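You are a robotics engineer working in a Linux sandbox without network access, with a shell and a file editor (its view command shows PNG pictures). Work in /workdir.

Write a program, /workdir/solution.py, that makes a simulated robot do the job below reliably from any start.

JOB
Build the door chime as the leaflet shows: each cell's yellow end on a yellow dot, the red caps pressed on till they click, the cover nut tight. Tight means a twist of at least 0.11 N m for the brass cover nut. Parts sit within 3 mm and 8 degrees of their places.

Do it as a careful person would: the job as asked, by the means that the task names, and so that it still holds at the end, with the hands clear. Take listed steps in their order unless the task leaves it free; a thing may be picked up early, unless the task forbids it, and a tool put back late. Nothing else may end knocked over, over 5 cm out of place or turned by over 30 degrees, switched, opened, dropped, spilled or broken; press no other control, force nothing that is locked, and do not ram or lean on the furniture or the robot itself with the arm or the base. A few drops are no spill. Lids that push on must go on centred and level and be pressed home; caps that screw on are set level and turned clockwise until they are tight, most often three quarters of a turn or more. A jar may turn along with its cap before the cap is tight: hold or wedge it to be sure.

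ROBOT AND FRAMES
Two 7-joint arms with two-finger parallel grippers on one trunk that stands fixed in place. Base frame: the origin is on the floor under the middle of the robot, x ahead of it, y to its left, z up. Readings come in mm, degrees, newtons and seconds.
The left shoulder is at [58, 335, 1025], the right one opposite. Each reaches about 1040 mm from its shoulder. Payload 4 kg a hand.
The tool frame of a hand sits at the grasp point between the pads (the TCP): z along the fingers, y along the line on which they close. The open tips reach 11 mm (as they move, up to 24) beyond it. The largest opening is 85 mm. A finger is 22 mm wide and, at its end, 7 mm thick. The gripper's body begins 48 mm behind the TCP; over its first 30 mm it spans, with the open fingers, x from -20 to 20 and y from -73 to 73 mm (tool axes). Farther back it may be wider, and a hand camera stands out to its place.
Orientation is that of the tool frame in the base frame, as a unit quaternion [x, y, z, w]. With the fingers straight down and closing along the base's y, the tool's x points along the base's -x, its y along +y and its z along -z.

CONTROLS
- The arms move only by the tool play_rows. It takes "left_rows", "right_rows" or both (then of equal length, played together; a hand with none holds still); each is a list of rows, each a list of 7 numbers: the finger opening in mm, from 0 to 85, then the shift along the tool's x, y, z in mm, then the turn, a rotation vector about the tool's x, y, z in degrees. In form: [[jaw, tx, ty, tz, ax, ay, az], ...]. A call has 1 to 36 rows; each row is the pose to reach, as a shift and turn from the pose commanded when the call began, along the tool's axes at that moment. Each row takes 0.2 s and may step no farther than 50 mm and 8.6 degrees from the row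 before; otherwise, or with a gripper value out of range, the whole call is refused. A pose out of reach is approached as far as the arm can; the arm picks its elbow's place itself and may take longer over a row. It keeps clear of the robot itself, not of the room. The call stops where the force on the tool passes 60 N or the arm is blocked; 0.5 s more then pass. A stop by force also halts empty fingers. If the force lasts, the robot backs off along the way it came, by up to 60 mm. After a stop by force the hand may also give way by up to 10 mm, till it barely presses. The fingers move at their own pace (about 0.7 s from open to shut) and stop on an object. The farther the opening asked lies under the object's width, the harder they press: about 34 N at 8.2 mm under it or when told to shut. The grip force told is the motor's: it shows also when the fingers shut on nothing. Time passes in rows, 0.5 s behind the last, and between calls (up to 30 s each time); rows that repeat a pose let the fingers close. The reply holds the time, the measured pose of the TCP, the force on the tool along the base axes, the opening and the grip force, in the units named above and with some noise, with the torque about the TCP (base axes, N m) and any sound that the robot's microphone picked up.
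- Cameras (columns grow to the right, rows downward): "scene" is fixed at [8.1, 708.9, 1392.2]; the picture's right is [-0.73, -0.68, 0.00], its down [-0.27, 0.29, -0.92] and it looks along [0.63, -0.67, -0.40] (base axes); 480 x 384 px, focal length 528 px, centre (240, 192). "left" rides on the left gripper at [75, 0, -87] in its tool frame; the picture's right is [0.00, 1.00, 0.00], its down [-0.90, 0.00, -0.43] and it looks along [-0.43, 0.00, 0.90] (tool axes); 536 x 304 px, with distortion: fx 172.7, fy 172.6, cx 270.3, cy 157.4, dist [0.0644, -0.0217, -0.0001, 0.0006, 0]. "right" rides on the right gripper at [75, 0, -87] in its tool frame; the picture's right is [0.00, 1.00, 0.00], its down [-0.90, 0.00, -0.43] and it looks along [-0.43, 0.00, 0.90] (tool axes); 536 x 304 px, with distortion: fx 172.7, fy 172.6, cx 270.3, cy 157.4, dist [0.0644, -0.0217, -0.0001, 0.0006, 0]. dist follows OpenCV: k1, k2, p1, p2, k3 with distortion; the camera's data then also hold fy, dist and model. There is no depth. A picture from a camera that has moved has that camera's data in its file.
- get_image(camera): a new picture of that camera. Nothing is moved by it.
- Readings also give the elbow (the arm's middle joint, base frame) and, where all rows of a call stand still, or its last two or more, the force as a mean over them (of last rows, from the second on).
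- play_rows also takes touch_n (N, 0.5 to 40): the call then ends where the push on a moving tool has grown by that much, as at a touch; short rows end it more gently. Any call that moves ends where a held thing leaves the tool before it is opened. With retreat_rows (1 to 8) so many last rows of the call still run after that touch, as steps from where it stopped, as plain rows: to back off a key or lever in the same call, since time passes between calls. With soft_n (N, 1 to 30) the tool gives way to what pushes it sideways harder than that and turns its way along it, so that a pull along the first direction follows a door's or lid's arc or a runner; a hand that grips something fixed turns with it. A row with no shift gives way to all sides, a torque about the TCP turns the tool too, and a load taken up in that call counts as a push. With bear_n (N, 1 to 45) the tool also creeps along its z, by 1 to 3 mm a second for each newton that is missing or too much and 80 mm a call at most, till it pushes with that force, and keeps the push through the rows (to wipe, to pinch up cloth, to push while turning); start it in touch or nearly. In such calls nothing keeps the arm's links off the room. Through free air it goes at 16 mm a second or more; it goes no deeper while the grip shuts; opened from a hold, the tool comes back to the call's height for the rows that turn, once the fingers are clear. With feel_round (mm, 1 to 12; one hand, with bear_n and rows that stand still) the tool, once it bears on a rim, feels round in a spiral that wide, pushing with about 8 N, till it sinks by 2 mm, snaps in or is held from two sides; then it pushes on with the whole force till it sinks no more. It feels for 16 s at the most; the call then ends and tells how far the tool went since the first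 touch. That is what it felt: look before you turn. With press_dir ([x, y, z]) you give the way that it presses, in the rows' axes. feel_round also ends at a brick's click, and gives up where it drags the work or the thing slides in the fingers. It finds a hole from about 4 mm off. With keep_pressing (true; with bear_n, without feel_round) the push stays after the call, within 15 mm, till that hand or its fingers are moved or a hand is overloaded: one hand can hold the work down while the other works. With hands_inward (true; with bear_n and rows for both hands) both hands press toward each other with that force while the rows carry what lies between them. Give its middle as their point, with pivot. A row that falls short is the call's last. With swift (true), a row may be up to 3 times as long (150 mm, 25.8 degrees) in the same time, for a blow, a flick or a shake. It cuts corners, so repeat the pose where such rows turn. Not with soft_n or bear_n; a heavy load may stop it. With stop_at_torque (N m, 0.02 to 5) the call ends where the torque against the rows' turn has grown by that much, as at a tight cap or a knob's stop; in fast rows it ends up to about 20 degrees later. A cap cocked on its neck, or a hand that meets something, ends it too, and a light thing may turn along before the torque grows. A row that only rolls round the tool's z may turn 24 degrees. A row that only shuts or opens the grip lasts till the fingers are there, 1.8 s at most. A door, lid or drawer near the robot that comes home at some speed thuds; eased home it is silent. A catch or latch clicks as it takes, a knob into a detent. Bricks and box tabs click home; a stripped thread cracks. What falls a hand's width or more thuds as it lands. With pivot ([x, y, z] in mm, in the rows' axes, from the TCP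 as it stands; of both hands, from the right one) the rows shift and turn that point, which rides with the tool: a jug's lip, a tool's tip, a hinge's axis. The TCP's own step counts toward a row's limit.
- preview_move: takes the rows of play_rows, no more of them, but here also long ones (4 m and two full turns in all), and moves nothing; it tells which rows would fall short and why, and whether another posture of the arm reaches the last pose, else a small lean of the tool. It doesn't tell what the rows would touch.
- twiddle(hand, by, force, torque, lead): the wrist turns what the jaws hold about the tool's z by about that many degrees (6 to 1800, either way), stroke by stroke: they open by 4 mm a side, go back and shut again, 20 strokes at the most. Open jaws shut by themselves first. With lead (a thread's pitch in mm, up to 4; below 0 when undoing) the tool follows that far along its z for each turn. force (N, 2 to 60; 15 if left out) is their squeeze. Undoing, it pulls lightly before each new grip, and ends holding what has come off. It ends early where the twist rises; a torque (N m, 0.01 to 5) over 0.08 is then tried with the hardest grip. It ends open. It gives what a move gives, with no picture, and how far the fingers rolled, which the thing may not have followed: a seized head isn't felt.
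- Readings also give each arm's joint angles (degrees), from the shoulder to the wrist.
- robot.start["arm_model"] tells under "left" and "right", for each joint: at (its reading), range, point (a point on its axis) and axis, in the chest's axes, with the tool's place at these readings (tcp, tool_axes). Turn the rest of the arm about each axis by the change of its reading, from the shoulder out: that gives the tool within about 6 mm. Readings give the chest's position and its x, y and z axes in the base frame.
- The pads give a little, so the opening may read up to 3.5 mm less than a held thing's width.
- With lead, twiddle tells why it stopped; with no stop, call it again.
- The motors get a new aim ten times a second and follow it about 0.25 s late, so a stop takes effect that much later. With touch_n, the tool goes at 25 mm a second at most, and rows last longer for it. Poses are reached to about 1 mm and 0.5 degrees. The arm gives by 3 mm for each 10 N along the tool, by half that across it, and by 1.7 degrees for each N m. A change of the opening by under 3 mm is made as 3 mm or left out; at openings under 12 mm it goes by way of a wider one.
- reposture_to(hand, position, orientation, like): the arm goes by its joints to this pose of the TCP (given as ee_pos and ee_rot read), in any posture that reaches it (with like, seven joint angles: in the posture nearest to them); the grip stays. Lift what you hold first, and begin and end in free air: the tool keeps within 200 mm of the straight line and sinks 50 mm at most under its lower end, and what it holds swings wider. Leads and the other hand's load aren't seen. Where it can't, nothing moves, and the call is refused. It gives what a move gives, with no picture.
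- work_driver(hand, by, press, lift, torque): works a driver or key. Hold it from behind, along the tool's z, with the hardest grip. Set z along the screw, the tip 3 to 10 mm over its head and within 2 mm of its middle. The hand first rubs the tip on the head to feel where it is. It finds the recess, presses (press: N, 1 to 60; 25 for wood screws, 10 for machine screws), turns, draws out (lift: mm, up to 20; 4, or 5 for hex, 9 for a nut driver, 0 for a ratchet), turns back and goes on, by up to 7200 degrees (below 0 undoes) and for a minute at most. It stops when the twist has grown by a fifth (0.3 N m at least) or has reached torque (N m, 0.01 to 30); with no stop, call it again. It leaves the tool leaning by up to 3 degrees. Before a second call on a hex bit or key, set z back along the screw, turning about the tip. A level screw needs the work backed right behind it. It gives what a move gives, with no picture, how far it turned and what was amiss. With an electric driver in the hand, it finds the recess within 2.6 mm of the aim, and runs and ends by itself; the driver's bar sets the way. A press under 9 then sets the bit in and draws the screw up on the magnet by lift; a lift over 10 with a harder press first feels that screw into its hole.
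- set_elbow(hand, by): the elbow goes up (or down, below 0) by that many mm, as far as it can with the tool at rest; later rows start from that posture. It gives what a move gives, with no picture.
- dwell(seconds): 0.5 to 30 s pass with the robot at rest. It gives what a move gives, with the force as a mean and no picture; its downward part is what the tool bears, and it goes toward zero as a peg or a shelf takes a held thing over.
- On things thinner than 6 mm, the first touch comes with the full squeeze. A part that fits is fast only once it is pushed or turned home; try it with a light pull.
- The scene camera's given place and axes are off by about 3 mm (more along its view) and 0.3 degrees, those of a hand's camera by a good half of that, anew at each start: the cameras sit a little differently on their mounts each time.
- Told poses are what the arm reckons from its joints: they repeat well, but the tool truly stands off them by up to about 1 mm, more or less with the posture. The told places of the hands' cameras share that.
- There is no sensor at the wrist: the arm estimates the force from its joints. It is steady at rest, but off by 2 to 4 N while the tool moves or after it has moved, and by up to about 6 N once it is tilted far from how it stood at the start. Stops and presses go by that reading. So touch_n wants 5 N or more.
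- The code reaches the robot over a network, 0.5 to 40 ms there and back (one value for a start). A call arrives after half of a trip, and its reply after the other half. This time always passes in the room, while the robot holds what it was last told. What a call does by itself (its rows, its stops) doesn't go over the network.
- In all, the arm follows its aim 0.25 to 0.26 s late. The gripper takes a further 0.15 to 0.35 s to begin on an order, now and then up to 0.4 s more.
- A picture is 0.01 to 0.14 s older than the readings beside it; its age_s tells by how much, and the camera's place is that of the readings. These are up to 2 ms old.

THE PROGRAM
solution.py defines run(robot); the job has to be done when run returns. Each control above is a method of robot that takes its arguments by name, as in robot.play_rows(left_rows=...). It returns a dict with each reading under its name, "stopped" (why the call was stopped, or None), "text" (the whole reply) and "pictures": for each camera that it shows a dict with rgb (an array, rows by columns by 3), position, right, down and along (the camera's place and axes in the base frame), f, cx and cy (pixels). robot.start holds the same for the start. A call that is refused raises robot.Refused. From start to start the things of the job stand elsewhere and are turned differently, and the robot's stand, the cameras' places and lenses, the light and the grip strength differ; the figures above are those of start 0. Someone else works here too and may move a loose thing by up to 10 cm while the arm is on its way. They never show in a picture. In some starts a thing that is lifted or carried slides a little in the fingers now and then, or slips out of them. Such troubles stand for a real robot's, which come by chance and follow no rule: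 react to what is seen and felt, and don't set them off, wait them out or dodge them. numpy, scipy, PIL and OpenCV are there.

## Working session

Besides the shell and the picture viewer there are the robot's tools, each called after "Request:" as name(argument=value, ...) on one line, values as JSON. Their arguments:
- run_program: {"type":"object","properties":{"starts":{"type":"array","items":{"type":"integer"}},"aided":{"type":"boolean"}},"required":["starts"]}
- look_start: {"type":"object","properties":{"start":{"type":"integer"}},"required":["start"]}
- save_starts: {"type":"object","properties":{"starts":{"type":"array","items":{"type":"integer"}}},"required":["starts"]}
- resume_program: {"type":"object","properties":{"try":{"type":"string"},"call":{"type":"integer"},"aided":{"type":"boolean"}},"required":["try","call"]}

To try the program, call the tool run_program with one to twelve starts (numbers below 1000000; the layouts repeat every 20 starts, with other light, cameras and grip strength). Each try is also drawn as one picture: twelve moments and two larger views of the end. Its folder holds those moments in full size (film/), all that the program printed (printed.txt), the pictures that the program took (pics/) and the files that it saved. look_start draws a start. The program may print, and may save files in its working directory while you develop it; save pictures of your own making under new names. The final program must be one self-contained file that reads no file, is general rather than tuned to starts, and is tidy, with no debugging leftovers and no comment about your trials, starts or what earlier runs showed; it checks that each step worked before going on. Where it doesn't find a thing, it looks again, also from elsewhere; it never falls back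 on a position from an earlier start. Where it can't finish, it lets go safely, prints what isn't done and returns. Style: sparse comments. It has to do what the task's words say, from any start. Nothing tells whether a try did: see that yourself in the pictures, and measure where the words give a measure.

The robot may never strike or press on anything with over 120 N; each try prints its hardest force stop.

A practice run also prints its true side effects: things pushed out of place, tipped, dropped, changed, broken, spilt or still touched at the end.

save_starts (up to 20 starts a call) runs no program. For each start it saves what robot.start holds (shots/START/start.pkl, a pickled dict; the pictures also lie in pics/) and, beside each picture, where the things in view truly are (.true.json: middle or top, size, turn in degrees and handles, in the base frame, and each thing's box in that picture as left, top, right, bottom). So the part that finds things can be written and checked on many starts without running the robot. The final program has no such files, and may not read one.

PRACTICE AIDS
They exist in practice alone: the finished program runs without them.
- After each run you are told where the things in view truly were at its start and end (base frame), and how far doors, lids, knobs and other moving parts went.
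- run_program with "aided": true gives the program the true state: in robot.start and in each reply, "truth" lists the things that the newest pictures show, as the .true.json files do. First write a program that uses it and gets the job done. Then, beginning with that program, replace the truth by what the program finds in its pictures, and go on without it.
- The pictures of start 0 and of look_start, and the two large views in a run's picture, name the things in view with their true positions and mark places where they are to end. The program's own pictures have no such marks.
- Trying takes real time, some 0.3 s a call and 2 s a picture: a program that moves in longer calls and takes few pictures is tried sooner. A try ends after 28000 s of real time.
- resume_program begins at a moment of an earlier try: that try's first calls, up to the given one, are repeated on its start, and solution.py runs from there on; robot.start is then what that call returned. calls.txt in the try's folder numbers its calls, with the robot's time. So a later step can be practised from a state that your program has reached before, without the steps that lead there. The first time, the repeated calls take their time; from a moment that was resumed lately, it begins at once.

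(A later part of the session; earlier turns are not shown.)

Request:
run_program(starts=[56,57,58,59,60,61,62,63,64,65,66,67])

```text
start 56: the program ran to its end; ended at 900 s after 485 calls; force stops 0; side effects: none; picture: runs/033_start56/film.png
truly, at the start (base frame, mm): rubber grommet middle [377.0, 100.0, 910.0], turned -35.0 degrees; green chime cell middle [513.0, 218.0, 917.0], turned -91.0 degrees; rubber grommet middle [493.0, 274.0, 910.0], turned 16.0 degrees; green chime cell middle [513.0, 173.0, 917.0], turned -91.0 degrees; rubber grommet middle [375.0, -25.0, 910.0], turned -157.0 degrees; green chime cell middle [512.0, 128.0, 917.0], turned -91.0 degrees; rubber grommet middle [596.0, 309.0, 910.0], turned 63.0 degrees; green chime cell middle [511.0, 83.0, 917.0], turned -91.0 degrees; long tone bar middle [492.0, -345.0, 919.0], turned -81.0 degrees; short tone bar middle [442.0, -353.0, 919.0], turned -81.0 degrees; blue cell clamp middle [395.0, -361.0, 921.0], turned -81.0 degrees; striker coil middle [552.0, -367.0, 920.0], turned -6.0 degrees; brown chime cover middle [683.0, -325.0, 930.0], turned -90.0 degrees; red push cap middle [440.0, 113.0, 911.0], turned 115.0 degrees; red push cap middle [453.0, 59.0, 911.0], turned -25.0 degrees; red push cap middle [444.0, 146.0, 911.0], turned -8.0 degrees
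truly, at the end (base frame, mm): green chime cell middle [474.0, -40.0, 923.0], turned 89.0 degrees; green chime cell middle [474.0, -12.0, 923.0], turned -91.0 degrees; green chime cell middle [473.0, -68.0, 923.0], turned -91.0 degrees; green chime cell middle [473.0, -96.0, 923.0], turned 89.0 degrees; long tone bar middle [518.0, -84.0, 931.0], turned -91.0 degrees; short tone bar middle [428.0, -83.0, 931.0], turned -90.0 degrees; blue cell clamp middle [473.0, -54.0, 935.0], turned -91.0 degrees; striker coil middle [472.0, -174.0, 928.0], turned 90.0 degrees; brown chime cover middle [473.0, -84.0, 938.0], turned -91.0 degrees; red push cap middle [518.0, -28.0, 939.0], turned 114.0 degrees; red push cap middle [517.0, -140.0, 939.0], turned -25.0 degrees; red push cap middle [428.0, -43.0, 939.0], turned -9.0 degrees; red push cap middle [427.0, -123.0, 939.0], turned -158.0 degrees; brass cover nut middle [472.0, -142.0, 959.0], turned -156.0 degrees; brass latch bolt middle [418.0, 340.0, 919.0], turned -90.0 degrees; steel thumb nut middle [418.0, 399.0, 912.0], turned -90.0 degrees
The chime is built.

start 57: the program ran to its end; ended at 886 s after 473 calls; force stops 0; side effects: none; picture: runs/033_start57/film.png
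truly, at the start (base frame, mm): rubber grommet middle [615.0, 393.0, 910.0], turned -141.0 degrees; green chime cell middle [496.0, 299.0, 917.0], turned -72.0 degrees; rubber grommet middle [423.0, 188.0, 910.0], turned 92.0 degrees; green chime cell middle [510.0, 257.0, 917.0], turned -72.0 degrees; rubber grommet middle [556.0, 350.0, 910.0], turned -165.0 degrees; green chime cell middle [524.0, 214.0, 917.0], turned -72.0 degrees; rubber grommet middle [436.0, 125.0, 910.0], turned -105.0 degrees; green chime cell middle [539.0, 171.0, 917.0], turned -72.0 degrees; long tone bar middle [553.0, -235.0, 919.0], turned -90.0 degrees; short tone bar middle [502.0, -235.0, 919.0], turned -90.0 degrees; blue cell clamp middle [454.0, -235.0, 921.0], turned -90.0 degrees; striker coil middle [614.0, -171.0, 920.0], turned -81.0 degrees; brown chime cover middle [735.0, -228.0, 930.0], turned -89.0 degrees; red push cap middle [453.0, 378.0, 911.0], turned 80.0 degrees; red push cap middle [428.0, 306.0, 911.0], turned 146.0 degrees; red push cap middle [519.0, 383.0, 911.0], turned -67.0 degrees
truly, at the end (base frame, mm): green chime cell middle [526.0, 5.0, 923.0], turned 90.0 degrees; green chime cell middle [524.0, 89.0, 923.0], turned -90.0 degrees; green chime cell middle [525.0, 61.0, 923.0], turned 90.0 degrees; green chime cell middle [525.0, 33.0, 923.0], turned -90.0 degrees; long tone bar middle [570.0, 18.0, 931.0], turned -90.0 degrees; short tone bar middle [479.0, 18.0, 931.0], turned -90.0 degrees; blue cell clamp middle [525.0, 48.0, 935.0], turned -90.0 degrees; striker coil middle [525.0, -72.0, 928.0], turned -90.0 degrees; brown chime cover middle [525.0, 18.0, 938.0], turned -90.0 degrees; red push cap middle [480.0, -22.0, 939.0], turned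 50.0 degrees; red push cap middle [570.0, -38.0, 939.0], turned 131.0 degrees; red push cap middle [480.0, 58.0, 939.0], turned -97.0 degrees; red push cap middle [570.0, 74.0, 939.0], turned 77.0 degrees; brass cover nut middle [525.0, -40.0, 959.0], turned -44.0 degrees; brass latch bolt middle [468.0, 440.0, 919.0], turned -90.0 degrees; bar rest middle [503.0, -235.0, 911.0], turned -90.0 degrees
The chime is built.

start 58: the program ran to its end; ended at 897 s after 475 calls; force stops 0; side effects: none; picture: runs/033_start58/film.png
truly, at the start (base frame, mm): rubber grommet middle [400.0, 13.0, 910.0], turned -87.0 degrees; green chime cell middle [527.0, 177.0, 917.0], turned -92.0 degrees; rubber grommet middle [394.0, 144.0, 910.0], turned 92.0 degrees; green chime cell middle [525.0, 132.0, 917.0], turned -92.0 degrees; rubber grommet middle [458.0, 105.0, 910.0], turned 32.0 degrees; green chime cell middle [524.0, 87.0, 917.0], turned -92.0 degrees; rubber grommet middle [412.0, 85.0, 910.0], turned 66.0 degrees; green chime cell middle [523.0, 42.0, 917.0], turned -92.0 degrees; long tone bar middle [486.0, -401.0, 919.0], turned -102.0 degrees; short tone bar middle [436.0, -391.0, 919.0], turned -102.0 degrees; blue cell clamp middle [389.0, -381.0, 921.0], turned -102.0 degrees; striker coil middle [567.0, -345.0, 920.0], turned 0.0 degrees; brown chime cover middle [673.0, -381.0, 930.0], turned -95.0 degrees; red push cap middle [415.0, 178.0, 911.0], turned -149.0 degrees; red push cap middle [456.0, 139.0, 911.0], turned -8.0 degrees; red push cap middle [374.0, -182.0, 911.0], turned -1.0 degrees
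truly, at the end (base frame, mm): green chime cell middle [472.0, -116.0, 923.0], turned -90.0 degrees; green chime cell middle [473.0, -143.0, 923.0], turned 90.0 degrees; green chime cell middle [473.0, -88.0, 923.0], turned 91.0 degrees; green chime cell middle [472.0, -60.0, 923.0], turned -90.0 degrees; long tone bar middle [518.0, -131.0, 931.0], turned -90.0 degrees; short tone bar middle [427.0, -132.0, 931.0], turned -89.0 degrees; blue cell clamp middle [472.0, -102.0, 935.0], turned -90.0 degrees; striker coil middle [473.0, -222.0, 928.0], turned -89.0 degrees; brown chime cover middle [472.0, -132.0, 938.0], turned -90.0 degrees; red push cap middle [427.0, -92.0, 939.0], turned -149.0 degrees; red push cap middle [518.0, -187.0, 939.0], turned -7.0 degrees; red push cap middle [517.0, -75.0, 939.0], turned -1.0 degrees; red push cap middle [428.0, -172.0, 939.0], turned -38.0 degrees; brass cover nut middle [473.0, -190.0, 959.0], turned 19.0 degrees; brass latch bolt middle [418.0, 290.0, 919.0], turned -90.0 degrees; bar rest middle [437.0, -391.0, 911.0], turned -102.0 degrees
The chime is built.

start 59: the program ran to its end; ended at 877 s after 478 calls; force stops 0; side effects: none; picture: runs/033_start59/film.png
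truly, at the start (base frame, mm): rubber grommet middle [447.0, 211.0, 910.0], turned -157.0 degrees; green chime cell middle [526.0, 317.0, 917.0], turned -90.0 degrees; rubber grommet middle [407.0, 197.0, 910.0], turned -7.0 degrees; green chime cell middle [526.0, 272.0, 917.0], turned -90.0 degrees; rubber grommet middle [450.0, 298.0, 910.0], turned -105.0 degrees; green chime cell middle [526.0, 227.0, 917.0], turned -90.0 degrees; rubber grommet middle [462.0, 179.0, 910.0], turned 79.0 degrees; green chime cell middle [526.0, 182.0, 917.0], turned -90.0 degrees; long tone bar middle [503.0, -235.0, 919.0], turned -90.0 degrees; short tone bar middle [452.0, -235.0, 919.0], turned -90.0 degrees; blue cell clamp middle [404.0, -235.0, 921.0], turned -90.0 degrees; striker coil middle [561.0, -152.0, 920.0], turned -153.0 degrees; brown chime cover middle [678.0, -224.0, 930.0], turned -95.0 degrees; red push cap middle [412.0, 278.0, 911.0], turned 134.0 degrees; red push cap middle [367.0, 59.0, 911.0], turned 57.0 degrees; red push cap middle [384.0, 146.0, 911.0], turned -10.0 degrees
truly, at the end (base frame, mm): green chime cell middle [474.0, 4.0, 923.0], turned 90.0 degrees; green chime cell middle [472.0, 32.0, 923.0], turned -90.0 degrees; green chime cell middle [474.0, 60.0, 923.0], turned 90.0 degrees; green chime cell middle [474.0, 87.0, 923.0], turned -90.0 degrees; long tone bar middle [518.0, 16.0, 931.0], turned -90.0 degrees; short tone bar middle [428.0, 16.0, 931.0], turned -90.0 degrees; blue cell clamp middle [473.0, 46.0, 935.0], turned -90.0 degrees; striker coil middle [473.0, -74.0, 928.0], turned -90.0 degrees; brown chime cover middle [472.0, 16.0, 938.0], turned -90.0 degrees; red push cap middle [428.0, 56.0, 939.0], turned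 133.0 degrees; red push cap middle [518.0, 72.0, 939.0], turned 58.0 degrees; red push cap middle [518.0, -40.0, 939.0], turned -11.0 degrees; red push cap middle [428.0, -24.0, 939.0], turned -163.0 degrees; brass cover nut middle [473.0, -42.0, 959.0], turned -158.0 degrees; brass latch bolt middle [418.0, 440.0, 919.0], turned -90.0 degrees; bar rest middle [453.0, -235.0, 911.0], turned -90.0 degrees
The chime is built.

start 60: the program ran to its end; ended at 998 s after 534 calls; force stops 0; side effects: none; picture: runs/033_start60/film.png
truly, at the start (base frame, mm): rubber grommet middle [520.0, 269.0, 910.0], turned 10.0 degrees; green chime cell middle [626.0, 267.0, 917.0], turned -90.0 degrees; rubber grommet middle [568.0, 309.0, 910.0], turned -64.0 degrees; green chime cell middle [626.0, 222.0, 917.0], turned -90.0 degrees; rubber grommet middle [483.0, 90.0, 910.0], turned 18.0 degrees; green chime cell middle [626.0, 177.0, 917.0], turned -90.0 degrees; rubber grommet middle [481.0, 35.0, 910.0], turned 32.0 degrees; green chime cell middle [626.0, 132.0, 917.0], turned -90.0 degrees; long tone bar middle [592.0, -294.0, 919.0], turned -103.0 degrees; short tone bar middle [542.0, -283.0, 919.0], turned -103.0 degrees; blue cell clamp middle [495.0, -272.0, 921.0], turned -103.0 degrees; striker coil middle [663.0, -235.0, 920.0], turned -175.0 degrees; brown chime cover middle [783.0, -275.0, 930.0], turned -90.0 degrees; red push cap middle [690.0, 348.0, 911.0], turned -69.0 degrees; red push cap middle [466.0, -29.0, 911.0], turned 54.0 degrees; red push cap middle [496.0, 203.0, 911.0], turned 36.0 degrees
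truly, at the end (base frame, mm): green chime cell middle [575.0, -18.0, 923.0], turned -90.0 degrees; green chime cell middle [575.0, -46.0, 923.0], turned 90.0 degrees; green chime cell middle [575.0, 10.0, 923.0], turned 90.0 degrees; green chime cell middle [574.0, 38.0, 923.0], turned -90.0 degrees; long tone bar middle [620.0, -33.0, 931.0], turned -90.0 degrees; short tone bar middle [529.0, -33.0, 931.0], turned -90.0 degrees; blue cell clamp middle [574.0, -3.0, 935.0], turned -90.0 degrees; striker coil middle [574.0, -123.0, 928.0], turned 90.0 degrees; brown chime cover middle [574.0, -34.0, 938.0], turned -90.0 degrees; red push cap middle [530.0, -74.0, 939.0], turned 36.0 degrees; red push cap middle [620.0, 22.0, 939.0], turned 54.0 degrees; red push cap middle [620.0, -90.0, 939.0], turned 35.0 degrees; red push cap middle [530.0, 6.0, 939.0], turned 30.0 degrees; brass cover nut middle [575.0, -92.0, 959.0], turned 24.0 degrees; brass latch bolt middle [518.0, 390.0, 919.0], turned -90.0 degrees; bar rest middle [543.0, -283.0, 911.0], turned -103.0 degrees
The chime is built.

start 61: the program ran to its end; ended at 908 s after 494 calls; force stops 0; side effects: none; picture: runs/033_start61/film.png
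truly, at the start (base frame, mm): rubber grommet middle [442.0, 126.0, 910.0], turned -56.0 degrees; green chime cell middle [519.0, 209.0, 917.0], turned -91.0 degrees; rubber grommet middle [368.0, 5.0, 910.0], turned -29.0 degrees; green chime cell middle [518.0, 164.0, 917.0], turned -91.0 degrees; rubber grommet middle [386.0, 96.0, 910.0], turned 101.0 degrees; green chime cell middle [518.0, 119.0, 917.0], turned -91.0 degrees; rubber grommet middle [379.0, 158.0, 910.0], turned 21.0 degrees; green chime cell middle [517.0, 74.0, 917.0], turned -91.0 degrees; long tone bar middle [496.0, -344.0, 919.0], turned -94.0 degrees; short tone bar middle [445.0, -341.0, 919.0], turned -94.0 degrees; blue cell clamp middle [397.0, -338.0, 921.0], turned -94.0 degrees; striker coil middle [559.0, -252.0, 920.0], turned 41.0 degrees; brown chime cover middle [683.0, -333.0, 930.0], turned -89.0 degrees; red push cap middle [384.0, -31.0, 911.0], turned -37.0 degrees; red push cap middle [486.0, 272.0, 911.0], turned -145.0 degrees; red push cap middle [457.0, 77.0, 911.0], turned -60.0 degrees
truly, at the end (base frame, mm): green chime cell middle [473.0, -37.0, 923.0], turned 90.0 degrees; green chime cell middle [473.0, -93.0, 923.0], turned 90.0 degrees; green chime cell middle [473.0, -9.0, 923.0], turned -90.0 degrees; green chime cell middle [472.0, -65.0, 923.0], turned -90.0 degrees; long tone bar middle [517.0, -81.0, 931.0], turned -90.0 degrees; short tone bar middle [427.0, -81.0, 931.0], turned -90.0 degrees; blue cell clamp middle [472.0, -51.0, 935.0], turned -90.0 degrees; striker coil middle [472.0, -171.0, 928.0], turned 90.0 degrees; brown chime cover middle [472.0, -81.0, 938.0], turned -90.0 degrees; red push cap middle [518.0, -25.0, 939.0], turned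 -49.0 degrees; red push cap middle [427.0, -121.0, 939.0], turned -160.0 degrees; red push cap middle [517.0, -137.0, 939.0], turned -61.0 degrees; red push cap middle [427.0, -41.0, 939.0], turned -143.0 degrees; brass cover nut middle [472.0, -139.0, 959.0], turned 51.0 degrees; brass latch bolt middle [418.0, 340.0, 919.0], turned -90.0 degrees; steel thumb nut middle [418.0, 399.0, 912.0], turned -90.0 degrees
The chime is built.

start 62: the program ran to its end; ended at 905 s after 483 calls; force stops 0; side effects: none; picture: runs/033_start62/film.png
truly, at the start (base frame, mm): rubber grommet middle [408.0, 123.0, 910.0], turned 49.0 degrees; green chime cell middle [476.0, 204.0, 917.0], turned -80.0 degrees; rubber grommet middle [441.0, 258.0, 910.0], turned 112.0 degrees; green chime cell middle [484.0, 159.0, 917.0], turned -80.0 degrees; rubber grommet middle [367.0, -54.0, 910.0], turned -108.0 degrees; green chime cell middle [492.0, 115.0, 917.0], turned -80.0 degrees; rubber grommet middle [384.0, -174.0, 910.0], turned -119.0 degrees; green chime cell middle [500.0, 71.0, 917.0], turned -80.0 degrees; long tone bar middle [517.0, -323.0, 919.0], turned -85.0 degrees; short tone bar middle [466.0, -327.0, 919.0], turned -85.0 degrees; blue cell clamp middle [418.0, -331.0, 921.0], turned -85.0 degrees; striker coil middle [569.0, -354.0, 920.0], turned -4.0 degrees; brown chime cover middle [676.0, -343.0, 930.0], turned -84.0 degrees; red push cap middle [574.0, 292.0, 911.0], turned -98.0 degrees; red push cap middle [387.0, 39.0, 911.0], turned -4.0 degrees; red push cap middle [409.0, 160.0, 911.0], turned 31.0 degrees
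truly, at the end (base frame, mm): green chime cell middle [473.0, -11.0, 923.0], turned -90.0 degrees; green chime cell middle [473.0, -95.0, 923.0], turned 90.0 degrees; green chime cell middle [473.0, -67.0, 923.0], turned -90.0 degrees; green chime cell middle [473.0, -39.0, 923.0], turned 90.0 degrees; long tone bar middle [518.0, -83.0, 931.0], turned -90.0 degrees; short tone bar middle [427.0, -83.0, 931.0], turned -90.0 degrees; blue cell clamp middle [473.0, -53.0, 935.0], turned -90.0 degrees; striker coil middle [473.0, -173.0, 928.0], turned 90.0 degrees; brown chime cover middle [472.0, -83.0, 938.0], turned -90.0 degrees; red push cap middle [427.0, -123.0, 939.0], turned 22.0 degrees; red push cap middle [517.0, -27.0, 939.0], turned -4.0 degrees; red push cap middle [517.0, -139.0, 939.0], turned 31.0 degrees; red push cap middle [427.0, -43.0, 939.0], turned -20.0 degrees; brass cover nut middle [472.0, -141.0, 959.0], turned -173.0 degrees; brass latch bolt middle [418.0, 340.0, 919.0], turned -90.0 degrees; steel thumb nut middle [418.0, 399.0, 912.0], turned -90.0 degrees
The chime is built.

start 63: the program ran to its end; ended at 901 s after 482 calls; force stops 0; side effects: none; picture: runs/033_start63/film.png
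truly, at the start (base frame, mm): rubber grommet middle [369.0, 26.0, 910.0], turned -118.0 degrees; green chime cell middle [526.0, 217.0, 917.0], turned -90.0 degrees; rubber grommet middle [442.0, 216.0, 910.0], turned -164.0 degrees; green chime cell middle [526.0, 172.0, 917.0], turned -90.0 degrees; rubber grommet middle [484.0, 272.0, 910.0], turned -141.0 degrees; green chime cell middle [526.0, 127.0, 917.0], turned -90.0 degrees; rubber grommet middle [384.0, 75.0, 910.0], turned -35.0 degrees; green chime cell middle [526.0, 82.0, 917.0], turned -90.0 degrees; long tone bar middle [489.0, -328.0, 919.0], turned -97.0 degrees; short tone bar middle [438.0, -322.0, 919.0], turned -97.0 degrees; blue cell clamp middle [390.0, -317.0, 921.0], turned -97.0 degrees; striker coil middle [559.0, -274.0, 920.0], turned 98.0 degrees; brown chime cover middle [674.0, -335.0, 930.0], turned -89.0 degrees; red push cap middle [415.0, 154.0, 911.0], turned 124.0 degrees; red push cap middle [382.0, 144.0, 911.0], turned 11.0 degrees; red push cap middle [427.0, 69.0, 911.0], turned -139.0 degrees
truly, at the end (base frame, mm): green chime cell middle [474.0, -10.0, 923.0], turned -90.0 degrees; green chime cell middle [473.0, -66.0, 923.0], turned -90.0 degrees; green chime cell middle [474.0, -94.0, 923.0], turned 90.0 degrees; green chime cell middle [474.0, -38.0, 923.0], turned 90.0 degrees; long tone bar middle [519.0, -82.0, 931.0], turned -90.0 degrees; short tone bar middle [429.0, -82.0, 931.0], turned -90.0 degrees; blue cell clamp middle [474.0, -52.0, 935.0], turned -90.0 degrees; striker coil middle [474.0, -172.0, 928.0], turned 90.0 degrees; brown chime cover middle [473.0, -82.0, 938.0], turned -90.0 degrees; red push cap middle [429.0, -42.0, 939.0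], turned 123.0 degrees; red push cap middle [429.0, -122.0, 939.0], turned 15.0 degrees; red push cap middle [519.0, -26.0, 939.0], turned -139.0 degrees; red push cap middle [518.0, -138.0, 939.0], turned 51.0 degrees; brass cover nut middle [473.0, -140.0, 959.0], turned -178.0 degrees; brass latch bolt middle [418.0, 340.0, 919.0], turned -90.0 degrees; bar rest middle [439.0, -322.0, 911.0], turned -97.0 degrees
The chime is built.

start 64: the program ran to its end; ended at 879 s after 473 calls; force stops 0; side effects: none; picture: runs/033_start64/film.png
truly, at the start (base frame, mm): rubber grommet middle [389.0, 36.0, 910.0], turned -134.0 degrees; green chime cell middle [499.0, 176.0, 917.0], turned -82.0 degrees; rubber grommet middle [383.0, -75.0, 910.0], turned 28.0 degrees; green chime cell middle [505.0, 131.0, 917.0], turned -82.0 degrees; rubber grommet middle [434.0, 68.0, 910.0], turned 109.0 degrees; green chime cell middle [512.0, 87.0, 917.0], turned -82.0 degrees; rubber grommet middle [433.0, 18.0, 910.0], turned -75.0 degrees; green chime cell middle [518.0, 42.0, 917.0], turned -82.0 degrees; long tone bar middle [506.0, -388.0, 919.0], turned -103.0 degrees; short tone bar middle [456.0, -376.0, 919.0], turned -103.0 degrees; blue cell clamp middle [409.0, -365.0, 921.0], turned -103.0 degrees; striker coil middle [580.0, -357.0, 920.0], turned -3.0 degrees; brown chime cover middle [685.0, -389.0, 930.0], turned -89.0 degrees; red push cap middle [403.0, 151.0, 911.0], turned 163.0 degrees; red push cap middle [547.0, 230.0, 911.0], turned 142.0 degrees; red push cap middle [411.0, 220.0, 911.0], turned -17.0 degrees
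truly, at the end (base frame, mm): green chime cell middle [476.0, -61.0, 923.0], turned -90.0 degrees; green chime cell middle [476.0, -117.0, 923.0], turned -90.0 degrees; green chime cell middle [476.0, -89.0, 923.0], turned 90.0 degrees; green chime cell middle [477.0, -145.0, 923.0], turned 90.0 degrees; long tone bar middle [521.0, -133.0, 931.0], turned -90.0 degrees; short tone bar middle [431.0, -134.0, 931.0], turned -90.0 degrees; blue cell clamp middle [476.0, -103.0, 935.0], turned -90.0 degrees; striker coil middle [476.0, -223.0, 928.0], turned 90.0 degrees; brown chime cover middle [476.0, -133.0, 938.0], turned -90.0 degrees; red push cap middle [521.0, -189.0, 939.0], turned 161.0 degrees; red push cap middle [431.0, -93.0, 939.0], turned 143.0 degrees; red push cap middle [431.0, -173.0, 939.0], turned -17.0 degrees; red push cap middle [521.0, -77.0, 939.0], turned 65.0 degrees; brass cover nut middle [476.0, -191.0, 959.0], turned 59.0 degrees; brass latch bolt middle [418.0, 290.0, 919.0], turned -90.0 degrees; steel thumb nut middle [418.0, 349.0, 912.0], turned -90.0 degrees
The chime is built.

start 65: the program ran to its end; ended at 892 s after 481 calls; force stops 0; side effects: none; picture: runs/033_start65/film.png
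truly, at the start (base frame, mm): rubber grommet middle [371.0, 249.0, 910.0], turned -113.0 degrees; green chime cell middle [476.0, 217.0, 917.0], turned -90.0 degrees; rubber grommet middle [328.0, -148.0, 910.0], turned 48.0 degrees; green chime cell middle [476.0, 172.0, 917.0], turned -90.0 degrees; rubber grommet middle [397.0, 79.0, 910.0], turned -170.0 degrees; green chime cell middle [476.0, 127.0, 917.0], turned -90.0 degrees; rubber grommet middle [343.0, 62.0, 910.0], turned 178.0 degrees; green chime cell middle [476.0, 82.0, 917.0], turned -90.0 degrees; long tone bar middle [452.0, -333.0, 919.0], turned -85.0 degrees; short tone bar middle [401.0, -338.0, 919.0], turned -85.0 degrees; blue cell clamp middle [353.0, -342.0, 921.0], turned -85.0 degrees; striker coil middle [515.0, -272.0, 920.0], turned -167.0 degrees; brown chime cover middle [633.0, -325.0, 930.0], turned -90.0 degrees; red push cap middle [379.0, 185.0, 911.0], turned 94.0 degrees; red push cap middle [337.0, 278.0, 911.0], turned 169.0 degrees; red push cap middle [327.0, -224.0, 911.0], turned 5.0 degrees
truly, at the end (base frame, mm): green chime cell middle [424.0, -12.0, 923.0], turned -90.0 degrees; green chime cell middle [424.0, -96.0, 923.0], turned 90.0 degrees; green chime cell middle [423.0, -68.0, 923.0], turned -89.0 degrees; green chime cell middle [424.0, -40.0, 923.0], turned 90.0 degrees; long tone bar middle [468.0, -83.0, 931.0], turned -89.0 degrees; short tone bar middle [379.0, -84.0, 931.0], turned -90.0 degrees; blue cell clamp middle [424.0, -53.0, 935.0], turned -90.0 degrees; striker coil middle [424.0, -173.0, 928.0], turned -89.0 degrees; brown chime cover middle [423.0, -84.0, 938.0], turned -90.0 degrees; red push cap middle [378.0, -44.0, 939.0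], turned 94.0 degrees; red push cap middle [379.0, -124.0, 939.0], turned 169.0 degrees; red push cap middle [468.0, -27.0, 939.0], turned 5.0 degrees; red push cap middle [469.0, -139.0, 939.0], turned 161.0 degrees; brass cover nut middle [424.0, -142.0, 959.0], turned 93.0 degrees; brass latch bolt middle [368.0, 340.0, 919.0], turned -90.0 degrees; black lock cover middle [453.0, 390.0, 920.0], turned -90.0 degrees
The chime is built.

start 66: the program ran to its end; ended at 899 s after 484 calls; force stops 0; side effects: none; picture: runs/033_start66/film.png
truly, at the start (base frame, mm): rubber grommet middle [325.0, 128.0, 910.0], turned 131.0 degrees; green chime cell middle [453.0, 317.0, 917.0], turned -84.0 degrees; rubber grommet middle [333.0, -96.0, 910.0], turned -36.0 degrees; green chime cell middle [458.0, 272.0, 917.0], turned -84.0 degrees; rubber grommet middle [603.0, 379.0, 910.0], turned 51.0 degrees; green chime cell middle [463.0, 227.0, 917.0], turned -84.0 degrees; rubber grommet middle [344.0, 342.0, 910.0], turned 20.0 degrees; green chime cell middle [468.0, 183.0, 917.0], turned -84.0 degrees; long tone bar middle [477.0, -242.0, 919.0], turned -88.0 degrees; short tone bar middle [426.0, -244.0, 919.0], turned -88.0 degrees; blue cell clamp middle [378.0, -246.0, 921.0], turned -88.0 degrees; striker coil middle [520.0, -225.0, 920.0], turned 0.0 degrees; brown chime cover middle [620.0, -217.0, 930.0], turned -86.0 degrees; red push cap middle [358.0, 408.0, 911.0], turned -149.0 degrees; red push cap middle [342.0, 184.0, 911.0], turned 159.0 degrees; red push cap middle [429.0, 378.0, 911.0], turned 84.0 degrees
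truly, at the end (base frame, mm): green chime cell middle [423.0, 6.0, 923.0], turned 91.0 degrees; green chime cell middle [422.0, 90.0, 923.0], turned -89.0 degrees; green chime cell middle [423.0, 62.0, 923.0], turned 91.0 degrees; green chime cell middle [423.0, 35.0, 923.0], turned -89.0 degrees; long tone bar middle [468.0, 20.0, 931.0], turned -89.0 degrees; short tone bar middle [377.0, 18.0, 931.0], turned -90.0 degrees; blue cell clamp middle [422.0, 49.0, 935.0], turned -89.0 degrees; striker coil middle [424.0, -72.0, 928.0], turned 91.0 degrees; brown chime cover middle [423.0, 18.0, 938.0], turned -89.0 degrees; red push cap middle [377.0, 58.0, 939.0], turned -178.0 degrees; red push cap middle [467.0, 75.0, 939.0], turned 159.0 degrees; red push cap middle [378.0, -22.0, 939.0], turned 55.0 degrees; red push cap middle [468.0, -37.0, 939.0], turned -174.0 degrees; brass cover nut middle [423.0, -39.0, 959.0], turned 3.0 degrees; brass latch bolt middle [368.0, 440.0, 919.0], turned -90.0 degrees; black lock cover middle [453.0, 490.0, 920.0], turned -90.0 degrees
The chime is built.

start 67: the program ran to its end; ended at 916 s after 485 calls; force stops 0; side effects: none; picture: runs/033_start67/film.png
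truly, at the start (base frame, mm): rubber grommet middle [680.0, 399.0, 910.0], turned 91.0 degrees; green chime cell middle [576.0, 317.0, 917.0], turned -90.0 degrees; rubber grommet middle [609.0, 371.0, 910.0], turned 14.0 degrees; green chime cell middle [576.0, 272.0, 917.0], turned -90.0 degrees; rubber grommet middle [428.0, 1.0, 910.0], turned 174.0 degrees; green chime cell middle [576.0, 227.0, 917.0], turned -90.0 degrees; rubber grommet middle [527.0, 368.0, 910.0], turned -160.0 degrees; green chime cell middle [576.0, 182.0, 917.0], turned -90.0 degrees; long tone bar middle [543.0, -215.0, 919.0], turned -96.0 degrees; short tone bar middle [492.0, -210.0, 919.0], turned -96.0 degrees; blue cell clamp middle [444.0, -206.0, 921.0], turned -96.0 degrees; striker coil middle [600.0, -275.0, 920.0], turned -5.0 degrees; brown chime cover middle [733.0, -225.0, 930.0], turned -90.0 degrees; red push cap middle [507.0, 244.0, 911.0], turned 133.0 degrees; red push cap middle [437.0, 285.0, 911.0], turned 131.0 degrees; red push cap middle [620.0, 429.0, 911.0], turned 155.0 degrees
truly, at the end (base frame, mm): green chime cell middle [520.0, 2.0, 923.0], turned 91.0 degrees; green chime cell middle [519.0, 30.0, 923.0], turned -89.0 degrees; green chime cell middle [519.0, 58.0, 923.0], turned 91.0 degrees; green chime cell middle [518.0, 86.0, 923.0], turned -90.0 degrees; long tone bar middle [564.0, 15.0, 931.0], turned -89.0 degrees; short tone bar middle [474.0, 15.0, 931.0], turned -90.0 degrees; blue cell clamp middle [519.0, 45.0, 935.0], turned -90.0 degrees; striker coil middle [520.0, -75.0, 928.0], turned 91.0 degrees; brown chime cover middle [519.0, 14.0, 938.0], turned -90.0 degrees; red push cap middle [565.0, -41.0, 939.0], turned 134.0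 degrees; red push cap middle [474.0, 54.0, 939.0], turned 117.0 degrees; red push cap middle [474.0, -26.0, 939.0], turned 125.0 degrees; red push cap middle [564.0, 71.0, 939.0], turned -20.0 degrees; brass cover nut middle [520.0, -43.0, 959.0], turned -160.0 degrees; brass latch bolt middle [468.0, 440.0, 919.0], turned -90.0 degrees; bar rest middle [493.0, -210.0, 911.0], turned -96.0 degrees
The chime is built.
```

```bash
cd /workdir && cat rc2.sh && for s in 56 57 58 59 60 61 62 63 64 65 66 67; do echo "== $s"; grep -E "SLIPPED|NOT IN|NOT HOME|STALL|RETRIEVE|NUDGE|PUT BACK|not seen" runs/033_start$s/log.txt | cut -c1-120; grep -c "rose to the torque" runs/033_start$s/log.txt; grep -E "PRESSED cap" runs/033_start$s/log.txt | awk '{print $NF}' | tr '\n' ' '; echo; done
```

```text
#!/bin/bash
# rc2.sh RUN [n] : terse recovery story
grep -E "\] (INJECT|SLIPPED|NOT |not seen|RETRIEVE|NUDGE|located|stock nut|DOWN nut)|passed its limit|blocked|thud" runs/$1/log.txt | sed -E 's/^\[ *[0-9]+ (c[0-9]+)\] /\1 /; s/ +/ /g; s/\[ /[/g; s/ \]/]/g; s/err \[[^]]*\]//; s/([0-9]{2})\.[0-9]+/\1/g; s/located [a-z]+( bar)?/loc/; s/(RETRIEVE) [a-z]+( bar)? ([0-9.]+) ([0-9.]+) [0-9.]+ ([-0-9.]+) [-0-9.]+ [0-9.]+ ([0-9.]+) .*/R \3 w\4 t\5 tip\6/; s/INJECT/\nINJ/; s/.*thud.*/THUD/; s/.*SLIPPED.*//' | grep -v '^$' | head -${2:-60} | cut -c1-100 | tr '\n' '|' | sed 's/|INJ/\nINJ/g'; echo
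== 56
1
0 0 0 1 0 0 1 0 0 1 0 0 0 1 
== 57
[ 383 c184] STALL grommet 0 [-0.19 -0.6   9.7 ] [-1.3 -0.6 -2.7]
1
0 0 0 1 0 0 0 0 1 0 0 0 1 0 0 1 
== 58
[ 478 c229] STALL grommet 0 [-0.05  0.22 20.  ] [ 1.  -3.  -3.3]
1
0 0 0 1 0 0 0 1 0 0 1 0 0 0 1 
== 59
1
0 0 0 1 0 0 0 1 0 0 0 1 0 0 1 
== 60
[ 200 c77] SLIPPED cell
[ 226 c93] SLIPPED cell
[ 237 c101] RETRIEVE cell 29.61 50 3.0 3.5 0.0 9.2 0.0 [-234.83   37.63    3.46   -0.39   -0.06   18.28]
[ 246 c106] PUT BACK
1
0 0 0 0 1 0 0 0 0 1 0 0 1 0 0 0 1 
== 61
1
0 0 1 0 0 1 0 0 0 1 0 0 0 1 
== 62
1
0 0 0 1 0 0 1 0 0 0 1 0 0 0 1 
== 63
[ 409 c192] STALL grommet 0 [-0.27  0.88 19.  ] [ 0.6  2.  -0.3]
[ 426 c194] STALL grommet 1 [-0.19 -1.22 11.2 ] [-1.   0.9  0.6]
[ 480 c216] STALL grommet 0 [-0.27  0.47 14.2 ] [1.3 1.8 1.9]
1
0 0 1 0 0 1 0 0 1 0 0 0 1 
== 64
1
0 0 1 0 0 1 0 0 0 0 1 0 0 0 1 
== 65
1
0 0 1 0 0 0 1 0 0 0 1 0 0 1 
== 66
[ 487 c235] STALL grommet 0 [-0.16  0.35 19.3 ] [0.7 0.7 1.5]
1
0 0 0 1 0 0 0 1 0 0 1 0 0 0 1 
== 67
[ 475 c235] STALL grommet 0 [ 0.09  0.17 16.9 ] [0.5 2.  0.4]
[ 494 c237] STALL grommet 1 [-0.02 -0.73 10.  ] [1.2 1.1 0.9]
1
0 0 1 0 0 0 0 1 0 0 0 1 0 0 0 1 
```

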